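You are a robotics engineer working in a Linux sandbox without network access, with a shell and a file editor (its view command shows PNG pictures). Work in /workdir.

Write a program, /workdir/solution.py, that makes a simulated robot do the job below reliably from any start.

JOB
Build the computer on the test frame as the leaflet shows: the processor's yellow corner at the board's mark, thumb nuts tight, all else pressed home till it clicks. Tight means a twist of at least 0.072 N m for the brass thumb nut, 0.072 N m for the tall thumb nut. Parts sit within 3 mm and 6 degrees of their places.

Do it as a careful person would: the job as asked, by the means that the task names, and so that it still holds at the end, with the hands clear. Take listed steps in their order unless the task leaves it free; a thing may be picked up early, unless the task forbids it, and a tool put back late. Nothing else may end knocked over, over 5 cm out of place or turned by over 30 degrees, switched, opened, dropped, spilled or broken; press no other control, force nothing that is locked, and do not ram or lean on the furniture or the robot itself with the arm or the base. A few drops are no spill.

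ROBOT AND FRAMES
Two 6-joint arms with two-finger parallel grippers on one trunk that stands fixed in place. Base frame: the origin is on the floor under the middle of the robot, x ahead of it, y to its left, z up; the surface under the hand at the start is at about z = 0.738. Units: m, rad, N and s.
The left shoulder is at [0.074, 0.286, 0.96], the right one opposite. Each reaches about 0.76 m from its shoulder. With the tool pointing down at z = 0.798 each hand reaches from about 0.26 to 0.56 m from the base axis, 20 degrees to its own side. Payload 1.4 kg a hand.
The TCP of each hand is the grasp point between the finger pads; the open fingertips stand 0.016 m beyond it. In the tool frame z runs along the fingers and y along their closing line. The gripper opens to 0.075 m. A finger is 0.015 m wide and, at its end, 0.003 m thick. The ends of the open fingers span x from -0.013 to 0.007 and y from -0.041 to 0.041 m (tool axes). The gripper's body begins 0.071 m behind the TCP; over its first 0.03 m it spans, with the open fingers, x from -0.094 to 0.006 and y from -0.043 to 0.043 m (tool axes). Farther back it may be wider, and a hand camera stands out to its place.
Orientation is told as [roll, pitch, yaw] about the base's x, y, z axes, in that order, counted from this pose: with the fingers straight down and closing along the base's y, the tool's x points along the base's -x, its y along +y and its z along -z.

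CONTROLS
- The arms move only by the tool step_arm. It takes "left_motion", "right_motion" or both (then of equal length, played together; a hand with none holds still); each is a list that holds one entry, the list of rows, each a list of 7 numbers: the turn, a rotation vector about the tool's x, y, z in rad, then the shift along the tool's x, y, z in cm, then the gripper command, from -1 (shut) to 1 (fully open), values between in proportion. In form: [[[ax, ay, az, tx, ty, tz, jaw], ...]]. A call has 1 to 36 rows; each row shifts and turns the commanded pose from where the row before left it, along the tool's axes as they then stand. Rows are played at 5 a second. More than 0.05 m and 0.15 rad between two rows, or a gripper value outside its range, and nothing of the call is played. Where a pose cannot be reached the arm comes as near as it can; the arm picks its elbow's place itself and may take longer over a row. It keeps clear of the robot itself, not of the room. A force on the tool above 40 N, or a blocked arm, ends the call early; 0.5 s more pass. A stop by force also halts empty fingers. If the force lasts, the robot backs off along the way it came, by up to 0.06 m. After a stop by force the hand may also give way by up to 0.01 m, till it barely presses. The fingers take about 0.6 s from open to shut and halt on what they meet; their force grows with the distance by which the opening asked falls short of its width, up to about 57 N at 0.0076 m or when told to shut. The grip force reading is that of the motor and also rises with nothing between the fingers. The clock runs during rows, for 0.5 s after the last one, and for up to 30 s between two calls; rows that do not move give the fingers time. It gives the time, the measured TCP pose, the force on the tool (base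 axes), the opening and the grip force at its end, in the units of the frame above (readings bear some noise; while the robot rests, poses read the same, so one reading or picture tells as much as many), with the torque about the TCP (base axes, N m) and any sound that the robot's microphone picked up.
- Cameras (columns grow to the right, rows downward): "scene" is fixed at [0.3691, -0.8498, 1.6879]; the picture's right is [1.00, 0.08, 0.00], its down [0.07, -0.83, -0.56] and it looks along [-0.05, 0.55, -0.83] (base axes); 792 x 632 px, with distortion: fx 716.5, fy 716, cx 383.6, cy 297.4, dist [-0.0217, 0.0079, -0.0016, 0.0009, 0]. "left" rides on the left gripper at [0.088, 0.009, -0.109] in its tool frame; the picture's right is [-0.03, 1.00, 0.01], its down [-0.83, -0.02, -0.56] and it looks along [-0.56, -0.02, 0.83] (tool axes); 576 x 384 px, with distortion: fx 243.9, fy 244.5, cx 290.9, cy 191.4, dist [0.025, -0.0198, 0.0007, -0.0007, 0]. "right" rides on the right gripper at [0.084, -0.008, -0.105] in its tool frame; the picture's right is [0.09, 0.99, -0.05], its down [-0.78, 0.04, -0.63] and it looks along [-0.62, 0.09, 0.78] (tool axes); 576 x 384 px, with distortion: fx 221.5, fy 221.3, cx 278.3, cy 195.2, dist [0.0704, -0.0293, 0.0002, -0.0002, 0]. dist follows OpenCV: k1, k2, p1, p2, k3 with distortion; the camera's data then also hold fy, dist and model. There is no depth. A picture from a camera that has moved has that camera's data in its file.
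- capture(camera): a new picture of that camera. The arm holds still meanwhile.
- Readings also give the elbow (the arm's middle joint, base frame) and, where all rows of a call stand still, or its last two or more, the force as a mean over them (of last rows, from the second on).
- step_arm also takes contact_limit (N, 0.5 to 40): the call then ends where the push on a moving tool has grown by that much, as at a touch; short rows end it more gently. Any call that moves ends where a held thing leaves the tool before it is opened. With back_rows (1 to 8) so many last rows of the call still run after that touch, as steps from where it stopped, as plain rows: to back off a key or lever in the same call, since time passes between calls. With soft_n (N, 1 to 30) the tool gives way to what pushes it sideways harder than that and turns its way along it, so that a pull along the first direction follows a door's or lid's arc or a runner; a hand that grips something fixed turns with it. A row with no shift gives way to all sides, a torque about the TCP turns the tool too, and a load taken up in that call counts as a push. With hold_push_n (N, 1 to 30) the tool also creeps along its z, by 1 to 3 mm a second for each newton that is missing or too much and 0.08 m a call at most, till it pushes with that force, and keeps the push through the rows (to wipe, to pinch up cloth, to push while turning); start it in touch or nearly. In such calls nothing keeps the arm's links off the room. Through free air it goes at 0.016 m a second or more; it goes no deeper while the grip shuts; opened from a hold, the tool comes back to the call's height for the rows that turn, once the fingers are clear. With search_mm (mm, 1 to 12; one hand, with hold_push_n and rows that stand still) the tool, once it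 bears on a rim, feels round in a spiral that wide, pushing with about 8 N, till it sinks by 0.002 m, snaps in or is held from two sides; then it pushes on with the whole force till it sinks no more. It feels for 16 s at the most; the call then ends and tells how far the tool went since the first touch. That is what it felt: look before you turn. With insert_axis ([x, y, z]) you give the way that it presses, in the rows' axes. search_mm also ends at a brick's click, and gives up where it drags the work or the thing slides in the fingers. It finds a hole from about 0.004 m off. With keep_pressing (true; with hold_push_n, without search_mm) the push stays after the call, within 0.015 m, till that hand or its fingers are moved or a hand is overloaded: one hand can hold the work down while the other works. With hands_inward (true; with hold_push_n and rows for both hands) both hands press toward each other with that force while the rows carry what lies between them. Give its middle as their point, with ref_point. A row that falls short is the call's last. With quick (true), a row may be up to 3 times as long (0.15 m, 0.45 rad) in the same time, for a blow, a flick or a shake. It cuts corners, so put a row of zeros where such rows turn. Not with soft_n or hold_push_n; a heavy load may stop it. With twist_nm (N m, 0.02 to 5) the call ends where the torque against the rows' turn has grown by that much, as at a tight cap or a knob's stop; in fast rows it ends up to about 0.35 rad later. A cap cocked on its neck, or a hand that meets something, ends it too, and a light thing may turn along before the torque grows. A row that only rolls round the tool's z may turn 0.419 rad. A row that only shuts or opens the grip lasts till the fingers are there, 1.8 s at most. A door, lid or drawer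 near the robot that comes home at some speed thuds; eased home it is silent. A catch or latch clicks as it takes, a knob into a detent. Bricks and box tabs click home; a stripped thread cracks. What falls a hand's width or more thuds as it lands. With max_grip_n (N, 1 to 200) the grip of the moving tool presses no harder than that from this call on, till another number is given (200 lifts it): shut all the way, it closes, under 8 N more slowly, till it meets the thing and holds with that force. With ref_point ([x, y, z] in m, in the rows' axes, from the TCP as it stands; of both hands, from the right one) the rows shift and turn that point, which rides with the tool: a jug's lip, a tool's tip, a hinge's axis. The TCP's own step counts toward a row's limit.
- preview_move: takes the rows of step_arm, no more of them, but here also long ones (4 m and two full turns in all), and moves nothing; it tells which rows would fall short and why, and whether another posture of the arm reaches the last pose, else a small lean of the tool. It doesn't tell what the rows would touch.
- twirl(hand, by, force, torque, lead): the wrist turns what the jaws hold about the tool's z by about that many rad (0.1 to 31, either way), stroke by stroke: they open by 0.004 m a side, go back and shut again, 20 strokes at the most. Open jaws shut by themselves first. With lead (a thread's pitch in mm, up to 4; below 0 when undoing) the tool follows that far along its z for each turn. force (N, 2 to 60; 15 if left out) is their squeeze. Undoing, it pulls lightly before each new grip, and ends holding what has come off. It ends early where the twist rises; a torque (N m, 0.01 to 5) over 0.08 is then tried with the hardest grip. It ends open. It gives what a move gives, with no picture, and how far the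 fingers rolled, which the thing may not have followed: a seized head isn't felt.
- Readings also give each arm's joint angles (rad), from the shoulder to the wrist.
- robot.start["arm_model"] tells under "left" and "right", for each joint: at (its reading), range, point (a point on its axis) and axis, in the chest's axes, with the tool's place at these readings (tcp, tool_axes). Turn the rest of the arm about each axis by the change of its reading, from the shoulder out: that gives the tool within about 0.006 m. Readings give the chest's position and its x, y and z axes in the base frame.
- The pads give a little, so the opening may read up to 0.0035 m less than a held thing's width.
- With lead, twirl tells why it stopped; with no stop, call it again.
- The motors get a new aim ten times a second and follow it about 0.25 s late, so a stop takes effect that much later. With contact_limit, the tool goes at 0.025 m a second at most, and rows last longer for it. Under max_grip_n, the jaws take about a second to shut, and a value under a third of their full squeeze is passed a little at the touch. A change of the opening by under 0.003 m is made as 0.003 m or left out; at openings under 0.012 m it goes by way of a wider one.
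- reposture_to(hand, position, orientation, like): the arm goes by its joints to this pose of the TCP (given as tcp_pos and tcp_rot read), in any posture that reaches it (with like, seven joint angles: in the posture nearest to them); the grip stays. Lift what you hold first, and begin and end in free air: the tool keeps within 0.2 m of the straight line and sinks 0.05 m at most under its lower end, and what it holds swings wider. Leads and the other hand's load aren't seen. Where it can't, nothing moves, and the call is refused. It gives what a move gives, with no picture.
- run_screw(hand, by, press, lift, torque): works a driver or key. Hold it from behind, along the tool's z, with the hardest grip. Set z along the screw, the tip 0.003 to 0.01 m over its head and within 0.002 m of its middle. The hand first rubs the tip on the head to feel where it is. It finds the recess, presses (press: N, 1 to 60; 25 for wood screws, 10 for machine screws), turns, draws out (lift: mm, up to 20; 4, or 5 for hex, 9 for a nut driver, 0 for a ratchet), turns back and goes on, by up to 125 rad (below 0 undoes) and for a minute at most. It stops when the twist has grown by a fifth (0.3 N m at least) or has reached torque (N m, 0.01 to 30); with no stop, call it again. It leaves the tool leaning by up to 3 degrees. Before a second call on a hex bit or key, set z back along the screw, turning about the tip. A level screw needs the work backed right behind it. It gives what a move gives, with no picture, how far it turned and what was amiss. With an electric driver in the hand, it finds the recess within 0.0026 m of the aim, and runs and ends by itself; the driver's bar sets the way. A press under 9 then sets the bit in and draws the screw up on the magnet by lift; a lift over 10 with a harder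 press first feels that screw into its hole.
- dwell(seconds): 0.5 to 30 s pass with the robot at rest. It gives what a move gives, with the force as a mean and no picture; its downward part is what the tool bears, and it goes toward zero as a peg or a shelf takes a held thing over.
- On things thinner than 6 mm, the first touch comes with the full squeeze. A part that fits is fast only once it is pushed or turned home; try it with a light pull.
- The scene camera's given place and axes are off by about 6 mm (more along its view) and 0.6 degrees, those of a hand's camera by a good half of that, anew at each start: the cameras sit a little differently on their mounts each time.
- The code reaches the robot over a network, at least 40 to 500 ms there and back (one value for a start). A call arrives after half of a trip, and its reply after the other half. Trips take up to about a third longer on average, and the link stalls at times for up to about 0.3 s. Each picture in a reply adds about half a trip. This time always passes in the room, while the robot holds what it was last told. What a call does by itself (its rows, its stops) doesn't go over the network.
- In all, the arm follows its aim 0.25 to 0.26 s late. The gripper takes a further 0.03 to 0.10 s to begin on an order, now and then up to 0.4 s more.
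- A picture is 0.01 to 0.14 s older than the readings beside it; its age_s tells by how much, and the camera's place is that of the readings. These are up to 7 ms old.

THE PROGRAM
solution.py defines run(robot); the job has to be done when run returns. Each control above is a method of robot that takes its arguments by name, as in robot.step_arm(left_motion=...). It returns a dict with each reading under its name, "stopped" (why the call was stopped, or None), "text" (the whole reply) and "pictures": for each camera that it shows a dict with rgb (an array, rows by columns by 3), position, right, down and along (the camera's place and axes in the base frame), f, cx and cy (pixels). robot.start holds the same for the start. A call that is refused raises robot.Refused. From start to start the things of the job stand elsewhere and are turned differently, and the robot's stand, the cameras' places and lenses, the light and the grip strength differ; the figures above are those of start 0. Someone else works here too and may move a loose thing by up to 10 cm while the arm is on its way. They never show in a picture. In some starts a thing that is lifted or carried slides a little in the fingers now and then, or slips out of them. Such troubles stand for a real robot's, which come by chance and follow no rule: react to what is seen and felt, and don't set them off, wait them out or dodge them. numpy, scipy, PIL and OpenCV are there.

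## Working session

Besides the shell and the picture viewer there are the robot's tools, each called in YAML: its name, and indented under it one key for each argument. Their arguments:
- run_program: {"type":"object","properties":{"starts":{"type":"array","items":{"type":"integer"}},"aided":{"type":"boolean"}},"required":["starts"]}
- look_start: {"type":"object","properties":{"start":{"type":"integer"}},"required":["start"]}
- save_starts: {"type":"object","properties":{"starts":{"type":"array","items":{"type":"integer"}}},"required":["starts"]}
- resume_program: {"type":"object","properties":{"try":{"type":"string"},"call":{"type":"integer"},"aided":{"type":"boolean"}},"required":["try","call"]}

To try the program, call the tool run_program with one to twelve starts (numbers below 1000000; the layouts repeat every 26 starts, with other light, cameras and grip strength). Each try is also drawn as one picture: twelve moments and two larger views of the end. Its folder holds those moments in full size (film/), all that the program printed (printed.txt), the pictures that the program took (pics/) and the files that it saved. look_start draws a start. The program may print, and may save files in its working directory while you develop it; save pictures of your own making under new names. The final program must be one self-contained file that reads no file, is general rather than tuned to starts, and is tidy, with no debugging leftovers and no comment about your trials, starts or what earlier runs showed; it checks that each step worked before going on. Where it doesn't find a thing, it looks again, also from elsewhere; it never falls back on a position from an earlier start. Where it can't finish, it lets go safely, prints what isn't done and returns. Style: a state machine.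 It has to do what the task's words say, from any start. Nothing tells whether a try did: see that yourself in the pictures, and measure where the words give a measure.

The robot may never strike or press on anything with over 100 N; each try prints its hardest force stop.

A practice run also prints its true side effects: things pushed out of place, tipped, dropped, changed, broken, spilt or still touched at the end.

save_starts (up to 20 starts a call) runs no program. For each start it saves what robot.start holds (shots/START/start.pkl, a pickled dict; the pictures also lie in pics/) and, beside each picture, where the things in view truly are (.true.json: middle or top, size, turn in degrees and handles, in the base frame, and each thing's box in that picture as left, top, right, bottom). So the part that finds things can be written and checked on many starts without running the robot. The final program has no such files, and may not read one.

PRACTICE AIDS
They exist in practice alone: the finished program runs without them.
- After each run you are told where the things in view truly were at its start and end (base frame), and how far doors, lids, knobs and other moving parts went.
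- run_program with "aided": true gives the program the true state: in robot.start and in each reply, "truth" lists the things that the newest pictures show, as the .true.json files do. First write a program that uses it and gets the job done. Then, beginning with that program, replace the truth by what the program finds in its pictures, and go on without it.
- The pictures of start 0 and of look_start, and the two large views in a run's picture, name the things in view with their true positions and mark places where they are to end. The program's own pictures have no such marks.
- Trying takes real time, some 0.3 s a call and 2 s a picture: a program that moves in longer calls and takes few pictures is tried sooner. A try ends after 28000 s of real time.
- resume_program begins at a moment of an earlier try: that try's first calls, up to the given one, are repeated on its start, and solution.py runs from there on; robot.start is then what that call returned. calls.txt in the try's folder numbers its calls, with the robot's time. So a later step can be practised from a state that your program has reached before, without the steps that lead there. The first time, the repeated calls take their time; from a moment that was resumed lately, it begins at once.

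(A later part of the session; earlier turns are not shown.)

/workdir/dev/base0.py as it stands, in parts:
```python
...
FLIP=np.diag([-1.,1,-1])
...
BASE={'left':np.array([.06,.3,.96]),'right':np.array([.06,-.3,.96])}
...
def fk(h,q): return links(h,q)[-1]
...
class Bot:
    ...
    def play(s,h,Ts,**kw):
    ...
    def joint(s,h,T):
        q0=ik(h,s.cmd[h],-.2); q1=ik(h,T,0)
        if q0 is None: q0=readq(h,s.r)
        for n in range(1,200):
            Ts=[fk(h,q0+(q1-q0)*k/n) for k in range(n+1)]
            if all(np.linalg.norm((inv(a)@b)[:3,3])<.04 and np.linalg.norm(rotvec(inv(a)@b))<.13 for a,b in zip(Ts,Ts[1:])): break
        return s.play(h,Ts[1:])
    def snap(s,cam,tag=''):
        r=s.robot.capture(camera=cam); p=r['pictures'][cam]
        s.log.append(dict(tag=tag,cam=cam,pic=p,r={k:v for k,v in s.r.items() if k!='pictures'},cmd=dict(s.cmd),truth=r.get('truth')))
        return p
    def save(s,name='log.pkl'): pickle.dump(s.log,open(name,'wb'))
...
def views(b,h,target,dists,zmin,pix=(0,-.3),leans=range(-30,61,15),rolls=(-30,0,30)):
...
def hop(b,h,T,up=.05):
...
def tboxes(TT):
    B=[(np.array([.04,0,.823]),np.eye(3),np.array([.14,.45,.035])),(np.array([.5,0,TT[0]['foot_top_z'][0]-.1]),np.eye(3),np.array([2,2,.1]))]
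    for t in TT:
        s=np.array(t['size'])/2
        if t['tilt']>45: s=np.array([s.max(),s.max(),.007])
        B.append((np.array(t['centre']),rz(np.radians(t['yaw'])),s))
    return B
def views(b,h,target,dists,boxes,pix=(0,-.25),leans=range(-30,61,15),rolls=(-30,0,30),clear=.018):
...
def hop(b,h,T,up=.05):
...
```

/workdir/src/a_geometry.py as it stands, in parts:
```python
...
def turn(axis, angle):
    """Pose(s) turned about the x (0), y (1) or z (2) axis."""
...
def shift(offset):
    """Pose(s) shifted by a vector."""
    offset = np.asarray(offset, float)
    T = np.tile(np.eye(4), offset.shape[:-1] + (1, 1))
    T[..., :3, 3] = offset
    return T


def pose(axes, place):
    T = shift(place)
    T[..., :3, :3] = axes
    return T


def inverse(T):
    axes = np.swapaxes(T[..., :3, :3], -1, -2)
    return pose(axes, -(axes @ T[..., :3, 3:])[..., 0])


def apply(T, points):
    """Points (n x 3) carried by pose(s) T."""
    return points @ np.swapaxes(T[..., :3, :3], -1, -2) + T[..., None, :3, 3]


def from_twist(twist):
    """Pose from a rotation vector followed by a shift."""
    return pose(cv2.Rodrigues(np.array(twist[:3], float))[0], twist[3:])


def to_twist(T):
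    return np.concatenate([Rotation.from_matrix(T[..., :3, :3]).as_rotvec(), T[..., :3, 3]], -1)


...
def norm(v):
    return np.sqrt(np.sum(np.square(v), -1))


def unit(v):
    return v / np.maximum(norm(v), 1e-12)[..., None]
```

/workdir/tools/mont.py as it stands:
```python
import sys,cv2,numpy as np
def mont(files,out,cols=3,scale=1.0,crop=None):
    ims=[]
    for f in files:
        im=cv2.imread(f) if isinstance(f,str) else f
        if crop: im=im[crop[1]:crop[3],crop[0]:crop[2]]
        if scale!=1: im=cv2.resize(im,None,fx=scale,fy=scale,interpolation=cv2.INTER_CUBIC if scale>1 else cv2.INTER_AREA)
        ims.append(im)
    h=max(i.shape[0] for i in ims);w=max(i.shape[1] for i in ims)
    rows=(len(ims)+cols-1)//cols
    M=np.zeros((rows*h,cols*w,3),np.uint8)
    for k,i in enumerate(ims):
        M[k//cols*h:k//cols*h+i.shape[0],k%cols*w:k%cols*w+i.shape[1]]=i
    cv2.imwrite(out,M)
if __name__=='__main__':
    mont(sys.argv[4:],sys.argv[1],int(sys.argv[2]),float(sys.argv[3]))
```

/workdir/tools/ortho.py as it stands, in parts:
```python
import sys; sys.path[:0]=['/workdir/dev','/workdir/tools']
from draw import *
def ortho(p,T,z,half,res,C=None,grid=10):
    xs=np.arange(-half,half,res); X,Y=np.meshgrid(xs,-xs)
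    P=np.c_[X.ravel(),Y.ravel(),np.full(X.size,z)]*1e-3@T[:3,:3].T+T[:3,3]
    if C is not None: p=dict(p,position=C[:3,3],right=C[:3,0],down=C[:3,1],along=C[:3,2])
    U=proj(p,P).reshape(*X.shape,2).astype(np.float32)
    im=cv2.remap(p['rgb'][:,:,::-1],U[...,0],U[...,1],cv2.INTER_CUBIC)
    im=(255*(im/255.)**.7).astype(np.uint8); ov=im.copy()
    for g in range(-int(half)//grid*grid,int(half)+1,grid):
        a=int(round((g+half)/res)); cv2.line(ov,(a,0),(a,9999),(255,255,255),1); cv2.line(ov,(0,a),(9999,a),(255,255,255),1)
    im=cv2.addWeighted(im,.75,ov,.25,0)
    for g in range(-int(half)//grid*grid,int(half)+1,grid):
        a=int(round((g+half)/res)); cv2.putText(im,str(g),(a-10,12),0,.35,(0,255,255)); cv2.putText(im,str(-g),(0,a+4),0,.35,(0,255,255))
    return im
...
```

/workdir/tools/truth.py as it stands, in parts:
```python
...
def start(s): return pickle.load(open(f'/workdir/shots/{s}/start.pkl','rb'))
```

View /workdir/v/a.png

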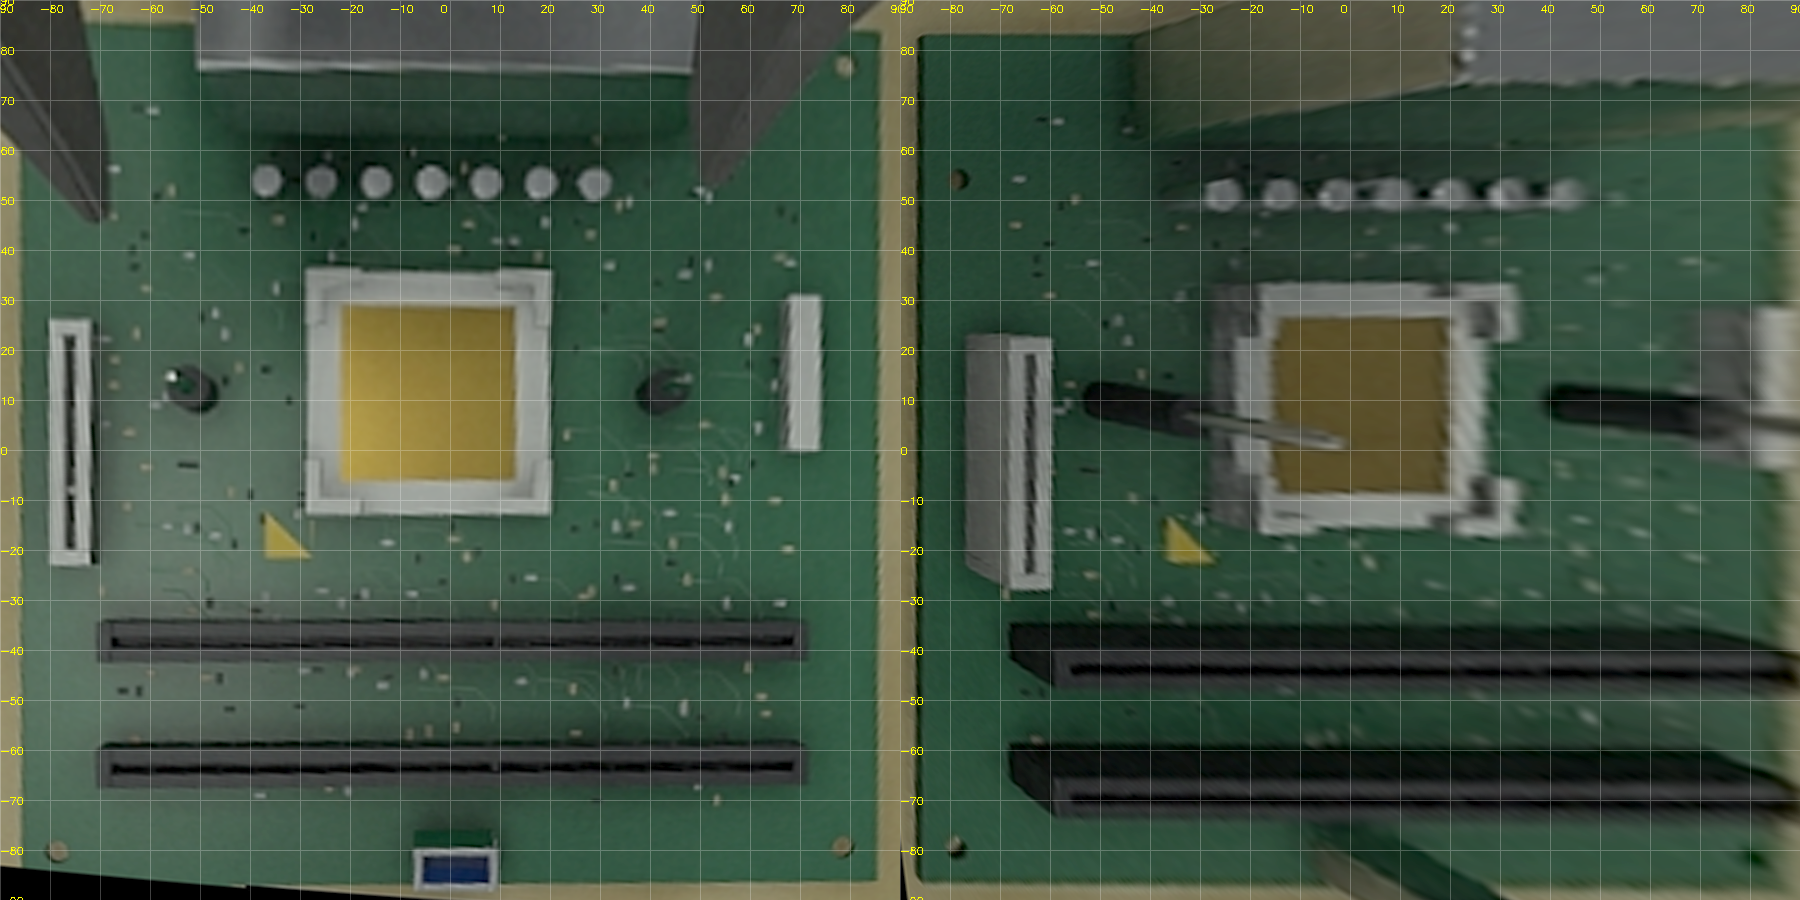

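```bash
cd /workdir; cat > src/b_solids.py <<'E'


# ---------------------------------------------------------------------------------------------
# Shapes made of convex solids, and what a ray meets on them
# ---------------------------------------------------------------------------------------------

# Material: log brightness against the table, log red/green, log blue/green; then their spreads.
PALETTE = {
    "table": (0.0, 0.18, -0.35, 0.30, 0.04, 0.06),
    "green": (-0.65, -0.85, -0.35, 0.35, 0.35, 0.12),
    "black": (-1.30, 0.00, 0.00, 0.45, 0.08, 0.12),
    "slate": (-0.75, -0.03, 0.10, 0.35, 0.08, 0.10),
    "white": (0.10, 0.02, 0.00, 0.30, 0.07, 0.09),
    "grey": (-0.15, 0.00, 0.04, 0.30, 0.07, 0.09),
    "steel": (-0.20, 0.02, -0.03, 0.55, 0.10, 0.14),
    "mirror": (-0.45, -0.10, -0.20, 0.55, 0.35, 0.20),
    "yellow": (0.00, 0.28, -1.10, 0.35, 0.10, 0.35),
    "brass": (-0.40, 0.35, -1.20, 0.50, 0.13, 0.40),
    "copper": (-0.50, 0.70, -0.75, 0.55, 0.20, 0.28),
    "red": (-0.70, 0.85, -0.10, 0.35, 0.25, 0.12),
    "blue": (-0.55, -0.45, 0.50, 0.35, 0.25, 0.18),
    "finger": (-1.00, 0.03, -0.05, 0.40, 0.08, 0.12),
}
MATERIAL = {name: k for k, name in enumerate(PALETTE)}


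class Solid:
    """Convex body between two rings of corners (mm)."""

    def __init__(self, lower, upper, material, smooth=False):
        self.corners = np.vstack([lower, upper]) * MM
        self.material, self.smooth = material, smooth

    def faces(self):
        n = len(self.corners) // 2
        sides = [[k, (k + 1) % n, n + (k + 1) % n, n + k] for k in range(n)]
        return sides + [list(range(n)), list(range(n, 2 * n))]

    def edges(self):
        """Rows of two corners, the two faces that meet there, and whether the edge is sharp."""
        n = len(self.corners) // 2
        for k in range(n):
            yield k, (k + 1) % n, k, n, True
            yield n + k, n + (k + 1) % n, k, n + 1, True
            yield k, n + k, k, (k - 1) % n, not self.smooth


def prism(outline, z, material):
    rings = [[(x, y, level) for x, y in outline] for level in z]
    return Solid(*rings, material)


def box(x, y, z, material):
    """Each of x, y and z is a range, or a half size about zero."""
    x, y, z = ((-v, v) if np.isscalar(v) else v for v in (x, y, z))
    return prism([(x[0], y[0]), (x[1], y[0]), (x[1], y[1]), (x[0], y[1])], z, material)


def rod(x, y, radius, z, material, sides=12):
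    """Upright cylinder, or a cone where two radii are given."""
    angles = np.arange(sides) * 2 * np.pi / sides
    rings = [[(x + r * np.cos(a), y + r * np.sin(a), level) for a in angles]
             for r, level in zip(np.broadcast_to(radius, 2), z)]
    return Solid(*rings, material, smooth=True)


def about(middle, half):
    return middle - half, middle + half


class Shape:
    """The faces and edges of several solids, laid out for casting many rays at once."""

    def __init__(self, solids):
        self.solids = solids
        planes, owner, ends, sides, sharp = [], [], [], [], []
        for number, solid in enumerate(solids):
            first, middle = len(planes), solid.corners.mean(0)
            for face in solid.faces():
                ring = solid.corners[face]
                normal = unit(np.cross(ring - ring[0], np.roll(ring, -1, 0) - ring[0]).sum(0))
                normal *= np.sign(normal @ (ring.mean(0) - middle))
                planes.append([*normal, normal @ ring.mean(0)])
                owner.append(number)
            for a, b, one, other, is_sharp in solid.edges():
                ends.append(solid.corners[[a, b]])
                sides.append([first + one, first + other])
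                sharp.append(is_sharp)
        self.normals, self.offsets = np.array(planes)[:, :3], np.array(planes)[:, 3]
        self.owner = np.array(owner)
        self.material = np.array([MATERIAL[s.material] for s in solids])[self.owner]
        self.ends, self.sides, self.sharp = np.array(ends), np.array(sides), np.array(sharp)
        self.corners = np.vstack([s.corners for s in solids])
        self.low, self.high = self.corners.min(0), self.corners.max(0)
        self.middle = (self.low + self.high) / 2
        self.radius = norm(self.corners - self.middle).max()

    def cast(self, eye, rays):
        """Nearness (1 / distance in ray lengths, 0 for a miss) and number of the face each ray meets."""
        room = self.offsets - self.normals @ eye
        front = room < 0
        count = len(self.solids)
        usable = (np.bincount(self.owner[front], minlength=count) > 0)[self.owner]
        scaled = (self.normals / np.where(abs(room) < 1e-9, 1e-9, room)[:, None]).astype(np.float32)
        rays = rays.astype(np.float32)
        fronts, backs = np.flatnonzero(front), np.flatnonzero(~front & usable)
        if not len(fronts) or not len(rays):
            return np.zeros(len(rays)), np.zeros(len(rays), int)
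        groups = [np.flatnonzero(np.diff(self.owner[f], prepend=-1)) for f in (fronts, backs)]
        crossing = rays @ scaled[fronts].T
        enter = np.minimum.reduceat(crossing, groups[0], axis=1)
        leave = np.maximum.reduceat(rays @ scaled[backs].T, groups[1], axis=1)
        enter[enter <= np.maximum(leave, 0)] = 0
        nearest = self.owner[fronts[groups[0]]][enter.argmax(1)]
        crossing[self.owner[fronts] != nearest[:, None]] = np.inf
        return enter.max(1), fronts[crossing.argmin(1)]
E
cat > src/d_vision.py <<'E'


# ---------------------------------------------------------------------------------------------
# Pictures, and fitting a shape's edges to them
# ---------------------------------------------------------------------------------------------

def colour_features(rgb):
    r, g, b = np.moveaxis(np.log(np.maximum(rgb, 0) + np.float32(8)), -1, 0)
    return np.stack([np.log(np.maximum(rgb, 0).mean(-1) + np.float32(8)), r - g, b - g], -1)


class View:
    """An undistorted picture. Poses handed to its methods are in the camera's axes."""

    def __init__(self, picture):
        self.focal = np.array([picture["f"], picture["fy"]])
        self.centre = np.array([picture["cx"], picture["cy"]])
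        self.size = np.array(picture["rgb"].shape[1::-1])
        lens = np.array([[self.focal[0], 0, self.centre[0]], [0, self.focal[1], self.centre[1]], [0, 0, 1]])
        u, v = cv2.initUndistortRectifyMap(lens, np.array(picture["dist"]), None, lens,
                                           tuple(map(int, self.size)), cv2.CV_32FC1)
        self.rgb = cv2.remap(picture["rgb"].astype(np.float32), u, v, cv2.INTER_CUBIC,
                             borderMode=cv2.BORDER_REPLICATE)
        self.valid = (u > 3) & (v > 4) & (u < self.size[0] - 4) & (v < self.size[1] - 4)
        self.palette = np.array(list(PALETTE.values()), np.float32)

    def project(self, points):
        return points[..., :2] / np.maximum(points[..., 2:], 1e-3) * self.focal + self.centre

    def rays(self, pixels):
        flat = (pixels - self.centre) / self.focal
        return np.concatenate([flat, np.ones_like(flat[..., :1])], -1)

    def cells(self, pixels):
        """Row and column indices of pixels, kept within the picture."""
        whole = np.clip(pixels + 0.5, 0, self.size - 1).astype(int)
        return whole[..., 1], whole[..., 0]

    def sample(self, pixels):
        return cv2.remap(self.rgb, pixels.astype(np.float32), None, cv2.INTER_LINEAR,
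                         borderMode=cv2.BORDER_REPLICATE)

    def likeness(self, features, material):
        """Log likelihood of colours under a material, against a colour that may be anything."""
        entry = self.palette[material]
        distance = np.square((features - entry[..., :3]) / entry[..., 3:]).sum(-1)
        return np.log(0.12 / entry[..., 3:].prod(-1)) - 4 * np.log1p(distance / 5)

    def cast(self, bodies, pixels):
        """For each pixel: which of the (shape, pose) bodies shows there (-1: none), its face and material."""
        rays = self.rays(pixels.reshape(-1, 2))
        nearest, body = np.zeros(len(rays)), np.full(len(rays), -1)
        face, material = np.zeros(len(rays), int), np.zeros(len(rays), int)
        directions = unit(rays)
        for number, (shape, T) in enumerate(bodies):
            middle = T[:3, :3] @ shape.middle + T[:3, 3]
            near = np.flatnonzero(middle @ middle - np.square(directions @ middle) < shape.radius ** 2)
            if len(near):
                nearness, met = shape.cast(inverse(T)[:3, 3], rays[near] @ T[:3, :3])
                nearer = nearness > nearest[near]
                k = near[nearer]
                nearest[k], body[k], face[k] = nearness[nearer], number, met[nearer]
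                material[k] = shape.material[met[nearer]]
        return tuple(a.reshape(pixels.shape[:-1]) for a in (body, face, material))


class Outline:
    """Points on the edges of a shape that show in a view, each with the picture's edges near it."""

    def __init__(self, view, shape, T, others, reach, limit=450):
        self.view = view
        self.spread_points(shape, T, limit)
        if len(self.points):
            self.keep_clear_points(shape, T, others)
        if len(self.points):
            self.find_edges(reach)

    def select(self, keep):
        for name in ("points", "pixels", "normals", "edge", "along"):
            setattr(self, name, getattr(self, name)[keep])

    def spread_points(self, shape, T, limit):
        view = self.view
        front = (shape.normals @ inverse(T)[:3, 3] > shape.offsets)[shape.sides]
        edges = np.flatnonzero((front.any(1) & shape.sharp) | (front[:, 0] != front[:, 1]))
        ends = apply(T, shape.ends[edges])
        ahead = ends[:, :, 2].min(1) > 0.01
        edges, ends = edges[ahead], ends[ahead]
        spans = np.diff(view.project(ends), axis=1)[:, 0]
        lengths = np.minimum(norm(spans), 500)
        total = np.cumsum(lengths)
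        self.spacing = max(1.5, lengths.sum() / (2 * limit))
        stations = np.arange(self.spacing / 2, lengths.sum(), self.spacing)
        k = np.minimum(np.searchsorted(total, stations), len(edges) - 1)
        share = 1 - (total[k] - stations) / lengths[k]
        self.along = share * ends[k, 0, 2] / (share * ends[k, 0, 2] + (1 - share) * ends[k, 1, 2])
        self.edge = edges[k]
        a, b = shape.ends[self.edge, 0], shape.ends[self.edge, 1]
        self.points = a + (b - a) * self.along[:, None]
        self.pixels = view.project(apply(T, self.points))
        self.normals = unit(spans[k]) @ np.array([[0, 1.0], [-1.0, 0]])
        self.select(view.valid[view.cells(self.pixels)])

    def keep_clear_points(self, shape, T, others):
        """Drop points that are hidden, lie on a seam, or have another edge right beside them."""
        probes = self.pixels[:, None] + np.array([-1.9, -0.15, 0.15, 1.9])[:, None] * self.normals[:, None]
        body, face, material = self.view.cast([(shape, T), *others], probes)
        face = np.where(body == 0, face, 0)
        own = (body == 0) & (shape.owner[face] == shape.owner[shape.sides[self.edge, :1]])
        alike = material[:, 1] == material[:, 2]
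        flush = (body[:, 1] == body[:, 2]) & ((shape.normals[face[:, 1]] * shape.normals[face[:, 2]]).sum(1) > 0.8)
        clean = (material[:, 0] == material[:, 1]) & (material[:, 2] == material[:, 3])
        broad = (face[:, 0] == face[:, 1]) & (face[:, 2] == face[:, 3])
        keep = (own[:, 1] | own[:, 2]) & clean & ~(alike & (flush | ~broad))
        self.select(keep)
        self.materials = material[keep, 1:3]
        self.outward = own[keep, 1].astype(float) - own[keep, 2]
        self.trust = np.where(alike[keep] | (self.materials == MATERIAL["mirror"]).any(1), 0.25, 1.0)

    def find_edges(self, reach):
        """The few likeliest edges across each point: their offsets (px) and how well they suit."""
        view = self.view
        offsets = np.arange(-int(reach) - 3, int(reach) + 4)
        line = self.pixels[:, None] + offsets[:, None] * self.normals[:, None]
        beside = (self.normals @ np.array([[0, 1.0], [-1.0, 0]]))[:, None]
        rgb = (view.sample(line - beside) + view.sample(line) + view.sample(line + beside)) / 3
        slope = norm(rgb[:, 2:] - rgb[:, :-2])
        before, here, after = slope[:, :-2], slope[:, 1:-1], slope[:, 2:]
        features = colour_features(rgb)
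        one, other = (view.likeness(features, self.materials[:, k, None]) for k in (0, 1))
        leaning = np.clip(one - other, -3, 3)
        suits = 1 / (1 + np.exp(leaning[:, 4:] - leaning[:, :-4]))
        for side in (one[:, :-4], other[:, 4:]):
            suits *= 0.3 + 0.7 / (1 + np.exp(-side - 1))
        contrast = here / (rgb[:, 2:-2].mean(-1) + 25)
        merit = suits * contrast ** 2 / (contrast ** 2 + 0.15 ** 2) * ((here >= before) & (here > after))
        place = offsets[2:-2] + np.clip(0.5 * (after - before) / np.maximum(2 * here - before - after, 1e-6), -1, 1)
        best = np.argsort(-merit, axis=1)[:, :4]
        self.offsets, self.merit = np.take_along_axis(place, best, 1), np.take_along_axis(merit, best, 1)

    def pull(self, T, blur):
        """How far the picture's edges lie from the points at pose T (px), and how sure each is."""
        moved = ((self.view.project(apply(T, self.points)) - self.pixels) * self.normals).sum(1)
        misses = self.offsets - moved[:, None]
        votes = self.merit * np.exp(-0.5 * np.square(misses / blur))
        total = votes.sum(1)
        return (votes * misses).sum(1) / (total + 1e-9), total / (total + 0.15)

    def motion(self, T):
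        """Pixels that each point moves across its edge for a twist of the shape in its own axes."""
        seen = apply(T, self.points)
        across = self.normals * self.view.focal / seen[:, 2:]
        direction = np.c_[across, -(across * seen[:, :2]).sum(1) / seen[:, 2]] @ T[:3, :3]
        return np.c_[np.cross(self.points, direction), direction]

    def weights(self, sure):
        """Points on one edge err together, so a long edge counts for little more than a short one."""
        company = np.minimum(np.bincount(self.edge, sure)[self.edge], 50 / self.spacing)
        return sure * self.trust / (0.3 ** 2 + company * 0.2 ** 2)

    def equations(self, T, blur):
        """Normal equations for a twist of the pose. The outline as a whole may look a little fat or thin."""
        miss, sure = self.pull(T, blur)
        rows = np.c_[self.motion(T), self.outward]
        weighted = rows.T * self.weights(sure) / max(1.0, blur)
        H, g = weighted @ rows, weighted @ miss
        link = H[:6, 6] / (H[6, 6] + 1 / 0.2 ** 2)
        return H[:6, :6] - np.outer(link, H[6, :6]), g[:6] - link * g[6]

    def agreement(self, T):
        """Share of the outline that the picture bears out."""
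        return float(self.pull(T, 0.8)[1] @ self.trust / (self.trust.sum() + 2))


class Fit:
    """Pose of a shape in a view, refined from a guess with a given spread (covariance of its twist)."""

    def __init__(self, view, shape, guess, spread, others=(), reaches=(8, 4, 2)):
        self.pose, self.information, self.quality, self.length = guess, np.zeros((6, 6)), 0.0, 0.0
        self.gradient = np.zeros(6)
        prior = np.linalg.inv(spread)
        for reach in reaches:
            self.outline = Outline(view, shape, self.pose, others, reach, 450 if reach < 4 else 250)
            if len(self.outline.points) < 6:
                return
            for blur in np.geomspace(0.6 * reach, max(0.2 * reach, 0.6), 5):
                H, g = self.outline.equations(self.pose, blur)
                step = np.linalg.solve(H + prior, g - prior @ to_twist(inverse(guess) @ self.pose))
                self.pose = self.pose @ from_twist(step)
        self.information, self.gradient = H, g - H @ step
        self.quality = self.outline.agreement(self.pose)
        self.length = self.outline.trust.sum() * self.outline.spacing
E
cat > dev/pmodels.py <<'E'
"""parametric models for dimension fitting; p(name, default)"""
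from core import *
def walls(x,y,hx,hy,ix,iy,z,m):
    return [box(about(x,hx),(y+iy,y+hy),z,m),box(about(x,hx),(y-hy,y-iy),z,m),box((x-hx,x-ix),about(y,iy),z,m),box((x+ix,x+hx),about(y,iy),z,m)]
def board(p):
    t=p('t',1.6); e=.04
    S=[box(85,85,(0,t),'green')]
    ix,iy,iz=(p('io_x0',-43),p('io_x1',43)),(p('io_y0',63),p('io_y1',83)),p('io_z',31.6)
    S+=[box(ix,iy,(t,iz-e),'mirror'),box(ix,iy,(iz-e,iz),'steel')]
    for k in range(7):
        a=(p('cap_x',-4)+p('cap_dx',10.5)*(k-3),p('cap_y',50),p('cap_r',3.15))
        S+=[rod(*a,(t,p('cap_z',8.6)),'steel',10)]
    cx,cy,h=p('cx',-4),p('cy',10),p('sock_h',24); z=p('sock_z',4.6); zb=p('br_z',7.2); bl=p('br_l',13); bi=p('br_i',20.5)
    S+=[box(about(cx,h),about(cy,h),(t,z),'white'),box(about(cx,p('gold',17)),about(cy,p('gold',17)),(z,z+e),'yellow')]
    for a in(-1,1):
        for b in(-1,1):
            S+=[box((cx+a*bl,cx+a*h),(cy+b*bi,cy+b*h),(z,zb),'white'),box((cx+a*bi,cx+a*h),(cy+b*bl,cy+b*bi),(z,zb),'white')]
        S+=[rod(cx+a*p('post',45),cy,p('post_r',3.5),(t,p('post_z',14)),'black'),rod(cx+a*p('post',45),cy,1.5,(p('post_z',14),p('stud_z',26)),'steel',8)]
    S+=[box(about(p('ssd_x',69),p('ssd_hx',3)),about(p('ssd_y',14),p('ssd_hy',15)),(t,p('ssd_z',5.6)),'white')]
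    x,y,z=p('card_x',-73),p('card_y',0),p('card_z',8.6)
    S+=[box(about(x,p('card_hx',3.75)),about(y,p('card_hy',23.5)),(t,z),'white'),box(about(x,p('card_ix',1)),about(y,p('card_iy',20.5)),(z,z+e),'black')]
    for y in (p('ram_y0',-38),p('ram_y1',-62)):
        S+=[box(about(p('ram_x',0),p('ram_hx',69)),about(y,p('ram_hy',3.5)),(t,p('ram_z',7.6)),'black')]
    x,y,z=p('usb_x',1),p('usb_y',-79.5),p('usb_z',13.6)
    X,Y=about(x,p('usb_hx',7.5)),about(y,p('usb_hy',4))
    S+=[box(X,Y,(t,z-e),'mirror'),box(X,Y,(z-e,z),'steel'),box(about(x,p('usb_ix',6.2)),about(y,p('usb_iy',2.5)),(z,z+e),'blue')]
    x,y,l=p('tri_x',-37),p('tri_y',-22),p('tri_l',9)
    S+=[prism([(x,y),(x+l,y),(x,y+l)],(t,t+e),'yellow')]
    for k,(x,y) in enumerate([(-78.7,-80),(78.7,-80),(78.7,75),(-78.7,52)]):
        S+=[rod(p(f'hx{k}',x),p(f'hy{k}',y),p('hole_r',2),(t,t+e),'table',10)]
    return S
def frame(p):
    z0,z1=p('z0',4),p('z1',10); e=.04
    S=[box(105,p('hy',100),(z0,z1),'slate'),box(about(p('sx',0),p('shx',40)),(p('sy0',88),p('sy1',96)),(z1,z1+e),'yellow')]
    for k,(x,y) in enumerate([(-78.7,-80),(78.7,-80),(78.7,75),(-78.7,52)]):
        x,y=p(f'hx{k}',x),p(f'hy{k}',y)
        S+=[rod(x,y,p('r',3.3),(z1,p('z2',24)),'brass',12),rod(x,y,p('rs',1.5),(p('z2',24),p('z3',34)),'steel',8),rod(x,y,(p('rs',1.5),.5),(p('z3',34),p('z4',37)),'steel',8)]
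    for a in(-1,1):
        for b in(-1,1): S+=[rod(a*p('fx',90),b*p('fy',85),p('fr',9),(0,z0),'black')]
    return S
def nut(p,L,m,hl):
    return [rod(0,0,p('fr',5.7),(0,p('fz',2)),m),rod(0,0,p('wr',4.2),(p('fz',2),p('hz',L-hl)),m),rod(0,0,p('hr',6.5),(p('hz',L-hl),L),m)]
def brass(p): return nut(p,20,'brass',11)
def tall(p): return nut(p,36,'black',12)
def cpu(p):
    t,h,z=p('t',1.6),p('h',16.5),p('z',4.4); l=p('l',9); c=p('c',16)
    return [box(20,20,(0,t),'green'),box(h,h,(t,z-.04),'mirror'),box(h,h,(z-.04,z),'steel'),prism([(-c,-c),(-c+l,-c),(-c,-c+l)],(z,z+.04),'yellow')]
def cpu_on(p):
    return cpu(p)+[box(p('bh',25),p('bh',25),(p('b0',-11.5),p('b1',-9.5)),'black'),box(p('ph',14),p('ph',14),(p('b1',-9.5),0),'black')]
def ssd(p):
    z0,z1,z2=p('z0',3),p('z1',4.4),p('z2',7); hx,hy=p('hx',10),p('hy',28); w=p('fw',.8)
    return [box(p('cx',5),p('cy',17),(0,z0),'black'),box(p('px',11),30,(z0,z1),'green'),box(hx,hy,(z1,z2),'copper')]+[box(about((hx-w)*k/2,w),hy,(z2,p('z3',15)),'copper') for k in range(-2,3)]
def sink(p):
    z0,z1=p('z0',0),p('z1',29); e0,e1=p('e0',4),p('e1',6)
    S=[box(30,p('hy',30),(z0,z1),'steel')]
    for a in(-1,1):
        S+=[box((a*30,a*p('ex',53)),p('ey',7),(e0,e1),'steel'),rod(a*p('hole',45),0,p('hr',2),(e1,e1+.04),'black',10)]
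        for b in(-1,1): S+=[rod(a*p('pin',25),b*p('pin',25),(1.6,1),(z1,p('z2',36)),'steel',8)]
    return S
def fan(p):
    z=p('z',15)
    S=[box(30,30,(0,z),'black'),rod(0,0,p('hub',10),(z-1,z+.04),'copper',16)]
    return S
def guard(p):
    z=(p('z0',5),p('z1',10)); i=p('i',27); c=p('c',21)
    S=walls(0,0,30,30,i,i,z,'white')
    zr=(p('zr0',7),p('zr1',10))
    S+=[box(p('sp',1),i,zr,'white'),box(i,p('sp',1),zr,'white')]
    for a in(-1,1):
        for b in(-1,1): S+=[box((a*c,a*i),(b*c,b*i),z,'white'),rod(a*p('pin',25),b*p('pin',25),(.9,1.5),(0,z[0]),'white',6)]
    return S
def ram(p):
    t=p('t',.65); z0=p('z0',7)
    return [box(66.7,t,(0,p('z1',31)),'green'),box(p('hx',64.5),p('hy',3.5),(z0,p('z2',33.2)),'red'),
      box((-p('gx',65),p('nx',8.5)-1.2),t+.04,(.1,p('gz',3.5)),'yellow'),box((p('nx',8.5)+1.2,p('gx',65)),t+.04,(.1,p('gz',3.5)),'yellow'),
      box((p('l0',-58),p('l1',-18)),(-p('hy',3.5)-.04,-p('hy',3.5)),(p('lz0',12),p('lz1',27)),'white')]
def stick(p):
    return [box(6,2.25,(0,12),'steel'),box(p('hx',8.5),p('hy',4),(12,52),'yellow')]
def card(p):
    t=p('t',.8); z0=p('z0',7); 
    return [box(t,(p('y0',-34),p('y0',-34)+68),(z0,p('z1',46)),'blue'),box(t,(-p('ty',20),p('ny',-8)-1),(0,z0),'blue'),box(t,(p('ny',-8)+1,p('ty',20)),(0,z0),'blue'),
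      box(t+.04,(-p('ty',20)+.7,p('ny',-8)-1.7),(.3,p('gz',5)),'yellow'),box(t+.04,(p('ny',-8)+1.7,p('ty',20)-.7),(.3,p('gz',5)),'yellow'),
      box((p('cx0',-4),p('cx1',4)),(p('cy0',-18),p('cy1',4)),(p('cz0',20),p('cz1',40)),'black'),
      box((p('jx',-8),-t),(p('jy0',17),p('jy1',35)),(p('jz0',16),p('jz1',32)),'steel')]
def tray(p):
    z=p('z',3)
    S=[box(p('hx',75),(p('y0',-62),p('y1',28)),(0,z),'grey')]
    for y in(-16.5,16.5): S+=[box(p('rx',70),about(y,p('ry',3.5)),(z,p('rz',9)),'grey')]
    S+=[box(about(p('cx',35),p('chx',24)),about(p('cy',-46),p('chy',3.5)),(z,p('cz',9)),'grey')]
    S+=[box(about(p('ux',-35),p('uhx',9)),about(p('uy',-46),p('uhy',5)),(z,p('uz',13)),'grey')]
    return S
E
cat > dev/core.py <<'E'
import glob as _g
for _f in sorted(_g.glob('/workdir/src/[a-z]_*.py')):
    exec(compile(open(_f).read(),_f,'exec'))
np.set_printoptions(precision=4,suppress=True,linewidth=170)
E
cat > dev/mfit.py <<'E'
import sys; sys.path[:0]=['/workdir/dev','/workdir/tools']
from core import *
import pmodels, pickle, json, os
from mont import mont
def camT(p):
    u,_,v=np.linalg.svd(np.c_[p['right'],p['down'],p['along']]); return pose(u@v,p['position'])
class P:
    def __init__(s,v=None): s.v=dict(v or {})
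    def __call__(s,k,d): return s.v.setdefault(k,float(d))
def mkview(pic):
    v=View(pic); f=colour_features(v.rgb[10:200:3,::3]).reshape(-1,3)
    m=(f[:,1]>.02)&(f[:,1]<.35)&(f[:,2]<-.15)&(f[:,2]>-.7)
    t=np.median(f[m],0) if m.sum()>200 else np.array([np.percentile(f[:,0],70),.15,-.35]); v.palette[:,0]+=t[0]; v.palette[0,1:3]=t[1:]
    return v
def spread(r,t): return np.diag(np.r_[np.broadcast_to(r,3)*DEG,np.broadcast_to(t,3)*MM]**2)
def overlay(v,shape,T,size=320,others=(),pad=1.1):
    o=Outline(v,shape,T,others,2,1500)
    U=np.clip(v.project(apply(T,shape.corners)),0,v.size); c=(U.min(0)+U.max(0))/2; r=max((U.max(0)-U.min(0)).max()/2*pad+5,12); s=size/2/r
    M=np.array([[s,0,size/2-s*c[0]],[0,s,size/2-s*c[1]]])
    im=cv2.warpAffine(np.clip(v.rgb[:,:,::-1],0,255),M,(size,size),flags=cv2.INTER_CUBIC); im=(255*(np.clip(im,0,255)/255)**.7).astype(np.uint8)
    if len(o.points):
      miss,sure=o.pull(T,.8)
      for u,k in zip(o.pixels,sure): cv2.circle(im,tuple(((u*s+M[:,2])*16).astype(int)),10,(255,255,0) if k>.4 else (255,0,255),-1,cv2.LINE_AA,4)
    return im
def multi(v,shape,T,rot=4,tr=6,n=12,rng=np.random.default_rng(0),others=()):
    best=None
    for k in range(n):
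        G=T@from_twist(np.r_[rng.normal(size=3)*rot*DEG*.4,rng.normal(size=3)*tr*MM*.6]*(k>0))
        f=Fit(v,shape,G,spread(rot*.5,tr),others,reaches=(20,10,5,3))
        if best is None or f.quality>best.quality: best=f
    return best
def bundle(fn,p,obs,fixed=(),iters=(4,3,3,2,2,2),psig=2.):
    """obs: list of [view,T,T0]"""
    fn(p); names=[k for k in p.v if k not in fixed]; p0=np.array([p.v[k] for k in names])
    for reach in iters:
        sh=Shape(fn(p)); D=[]
        for k in names:
            q=P(p.v); q.v[k]+=.01; D.append((np.array([s.corners[[a,b]] for s in fn(q) for a,b,*_ in s.edges()])-sh.ends)/.01)
        D=np.array(D); n=len(names); H=np.eye(n)/psig**2; g=(p0-np.array([p.v[k] for k in names]))/psig**2; back=[]
        for ob in obs:
            v,T=ob[:2]; f=Fit(v,sh,T,spread(2,5),reaches=(reach,)); T=ob[1]=f.pose
            o=Outline(v,sh,T,(),reach,1500)
            if len(o.points)<10: continue
            miss,sure=o.pull(T,max(.7,reach*.4)); J=o.motion(T); w=o.weights(sure)
            dP=D[:,o.edge,0]*(1-o.along)[:,None]+D[:,o.edge,1]*o.along[:,None]
            K=(dP*J[:,3:]).sum(-1).T
            A=(J.T*w)@J+np.linalg.inv(spread(5,10)); B=(J.T*w)@K; a=(J.T*w)@miss
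            H+=(K.T*w)@K-B.T@np.linalg.solve(A,B); g+=(K.T*w)@miss-B.T@np.linalg.solve(A,a); back.append((ob,A,B,a))
        d=np.linalg.solve(H,g)
        for k,x in zip(names,d): p.v[k]+=x
        for ob,A,B,a in back: ob[1]=ob[1]@from_twist(np.linalg.solve(A,a-B@d))
    sd=np.sqrt(np.diag(np.linalg.inv(H)))
    print('  '.join(f'{k}={p.v[k]:.2f}({s:.2f})' for k,s in zip(names,sd)))
    return Shape(fn(p))
def logs():
    return pickle.load(open('/workdir/runs/006_start23/log.pkl','rb'))[:-1]+pickle.load(open('/workdir/runs/007_start23/log.pkl','rb'))[:-1]
E
cat > /tmp/fb.py <<'E'
import sys; sys.path[:0]=['/workdir/dev']
from mfit import *
import time
L=logs(); p=P(); sh=Shape(pmodels.board(p)); W=shift((.554,.351,.734))@turn(2,7*DEG)
obs=[]
for i in list(range(6,18))+list(range(96+6,96+14)):
    v=mkview(L[i]['pic']); v.valid[200:]=False; t=time.time()
    f=multi(v,sh,inverse(camT(L[i]['pic']))@W,n=5); print(i,round(f.quality,2),len(f.outline.points),round(time.time()-t,2),end='; ')
    obs.append([v,f.pose,i])
sh=bundle(pmodels.board,p,obs)
pickle.dump((p.v,[(o[2],o[1]) for o in obs]),open('/tmp/board.pkl','wb'))
mont([overlay(o[0],sh,o[1],380) for o in obs[::2]],'v/a.png',5)
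E
export OMP_NUM_THREADS=1; python3 /tmp/fb.py
```

```text
6 0.62 469 0.13; 7 0.61 406 0.13; 8 0.68 503 0.12; 9 0.64 462 0.12; 10 0.69 707 0.16; 11 0.63 511 0.13; 12 0.61 441 0.12; 13 0.62 581 0.15; 14 0.66 527 0.13; 15 0.69 520 0.13; 16 0.62 512 0.13; 17 0.66 473 0.12; 102 0.68 106 0.06; 103 0.69 626 0.16; 104 0.69 521 0.13; 105 0.66 316 0.09; 106 0.59 62 0.04; 107 0.63 72 0.04; 108 0.59 57 0.04; 109 0.65 74 0.04; t=1.51(0.04)  io_x0=-44.50(0.05)  io_x1=44.94(0.08)  io_y0=63.52(0.05)  io_y1=84.93(0.05)  io_z=31.10(0.05)  cap_x=-4.27(0.03)  cap_dx=10.55(0.01)  cap_y=52.18(0.04)  cap_r=2.54(0.01)  cap_z=7.46(0.05)  cx=-4.87(0.03)  cy=12.03(0.03)  sock_h=23.39(0.01)  sock_z=4.41(0.04)  br_z=7.06(0.04)  br_l=13.09(0.03)  br_i=20.61(0.05)  gold=17.03(0.02)  post=45.12(0.02)  post_r=3.98(0.01)  post_z=12.44(0.05)  stud_z=24.30(0.06)  ssd_x=68.42(0.05)  ssd_hx=2.80(0.03)  ssd_y=15.98(0.05)  ssd_hy=14.87(0.04)  ssd_z=6.27(0.07)  card_x=-73.03(0.03)  card_y=1.99(0.04)  card_z=8.38(0.04)  card_hx=3.68(0.02)  card_hy=23.18(0.02)  card_ix=1.03(0.02)  card_iy=20.47(0.04)  ram_y0=-36.01(0.03)  ram_y1=-60.02(0.03)  ram_x=0.13(0.03)  ram_hx=68.25(0.03)  ram_hy=3.77(0.01)  ram_z=8.27(0.04)  usb_x=0.15(0.05)  usb_y=-78.06(0.03)  usb_z=13.32(0.05)  usb_hx=7.79(0.03)  usb_hy=3.99(0.03)  usb_ix=6.32(0.04)  usb_iy=2.53(0.03)  tri_x=-36.87(0.04)  tri_y=-19.97(0.05)  tri_l=9.08(0.08)  hx0=-77.94(0.05)  hy0=-77.93(0.05)  hole_r=1.87(0.02)  hx1=77.76(0.07)  hy1=-78.01(0.05)  hx2=77.93(0.22)  hy2=77.89(0.22)  hx3=-78.02(0.04)  hy3=55.78(0.05)
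```

View /workdir/v/a.png

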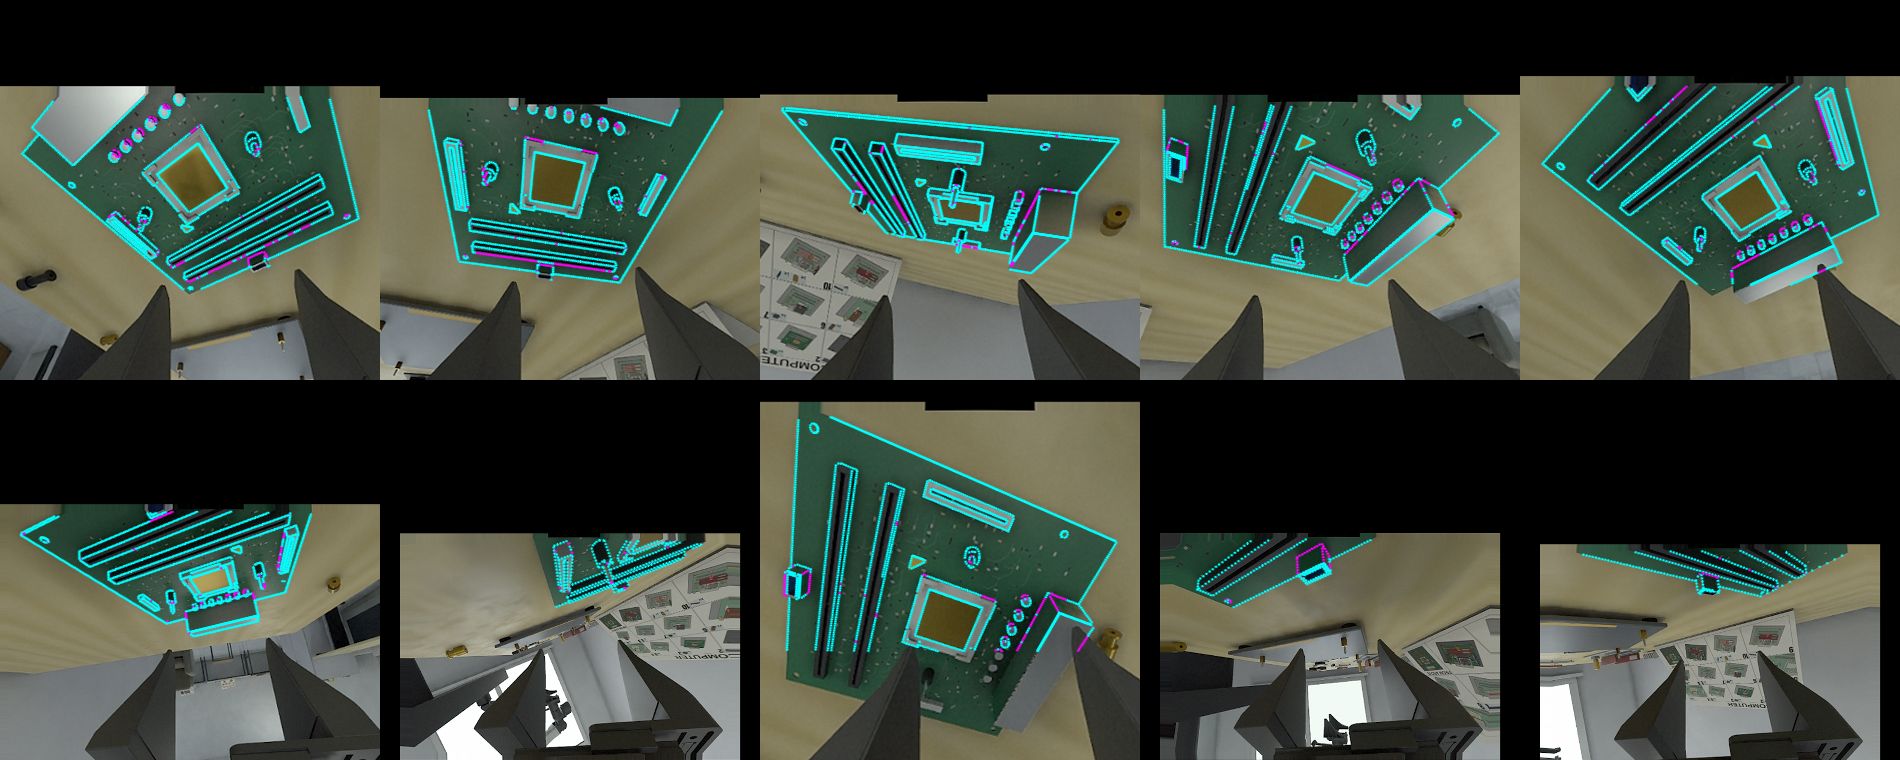

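```bash
cd /workdir; cat > solution.py <<'E'
import sys; sys.path[:0]=['/workdir/dev','/workdir/tools']
from base0 import *
def run(robot):
    b=Bot(robot); rng=np.random.default_rng(1)
    TT=robot.start['truth']; B=tboxes(TT); h='left'
    c=np.array([t for t in TT if t['name']=='mainboard'][0]['centre'])
    b.joint('right',pose(FLIP,(.3,-.4,1.0)))
    V=[]
    for d in (.17,.22,.28,.35): V+=views(b,h,c,[d],B,leans=range(-30,46,15),clear=.04)
    V=[v for v in V if v[1][2]<-.45 and np.hypot(*(v[0][:2,3]-BASE[h][:2]))<np.hypot(*(c[:2]-BASE[h][:2]))+.05]
    for k in range(50):
        v=V[rng.integers(len(V))]
        if not hop(b,h,v[0],.03): continue
        b.snap(h,'a')
        if k%4==0:
            for s in (1,-1):
                b.play(h,[fk(h,v[3]+s*.04)]*2+[v[0]]*2); b.snap(h,'b')
    b.save(); print('\n'*2000)
E
```

```text
(no output)
```

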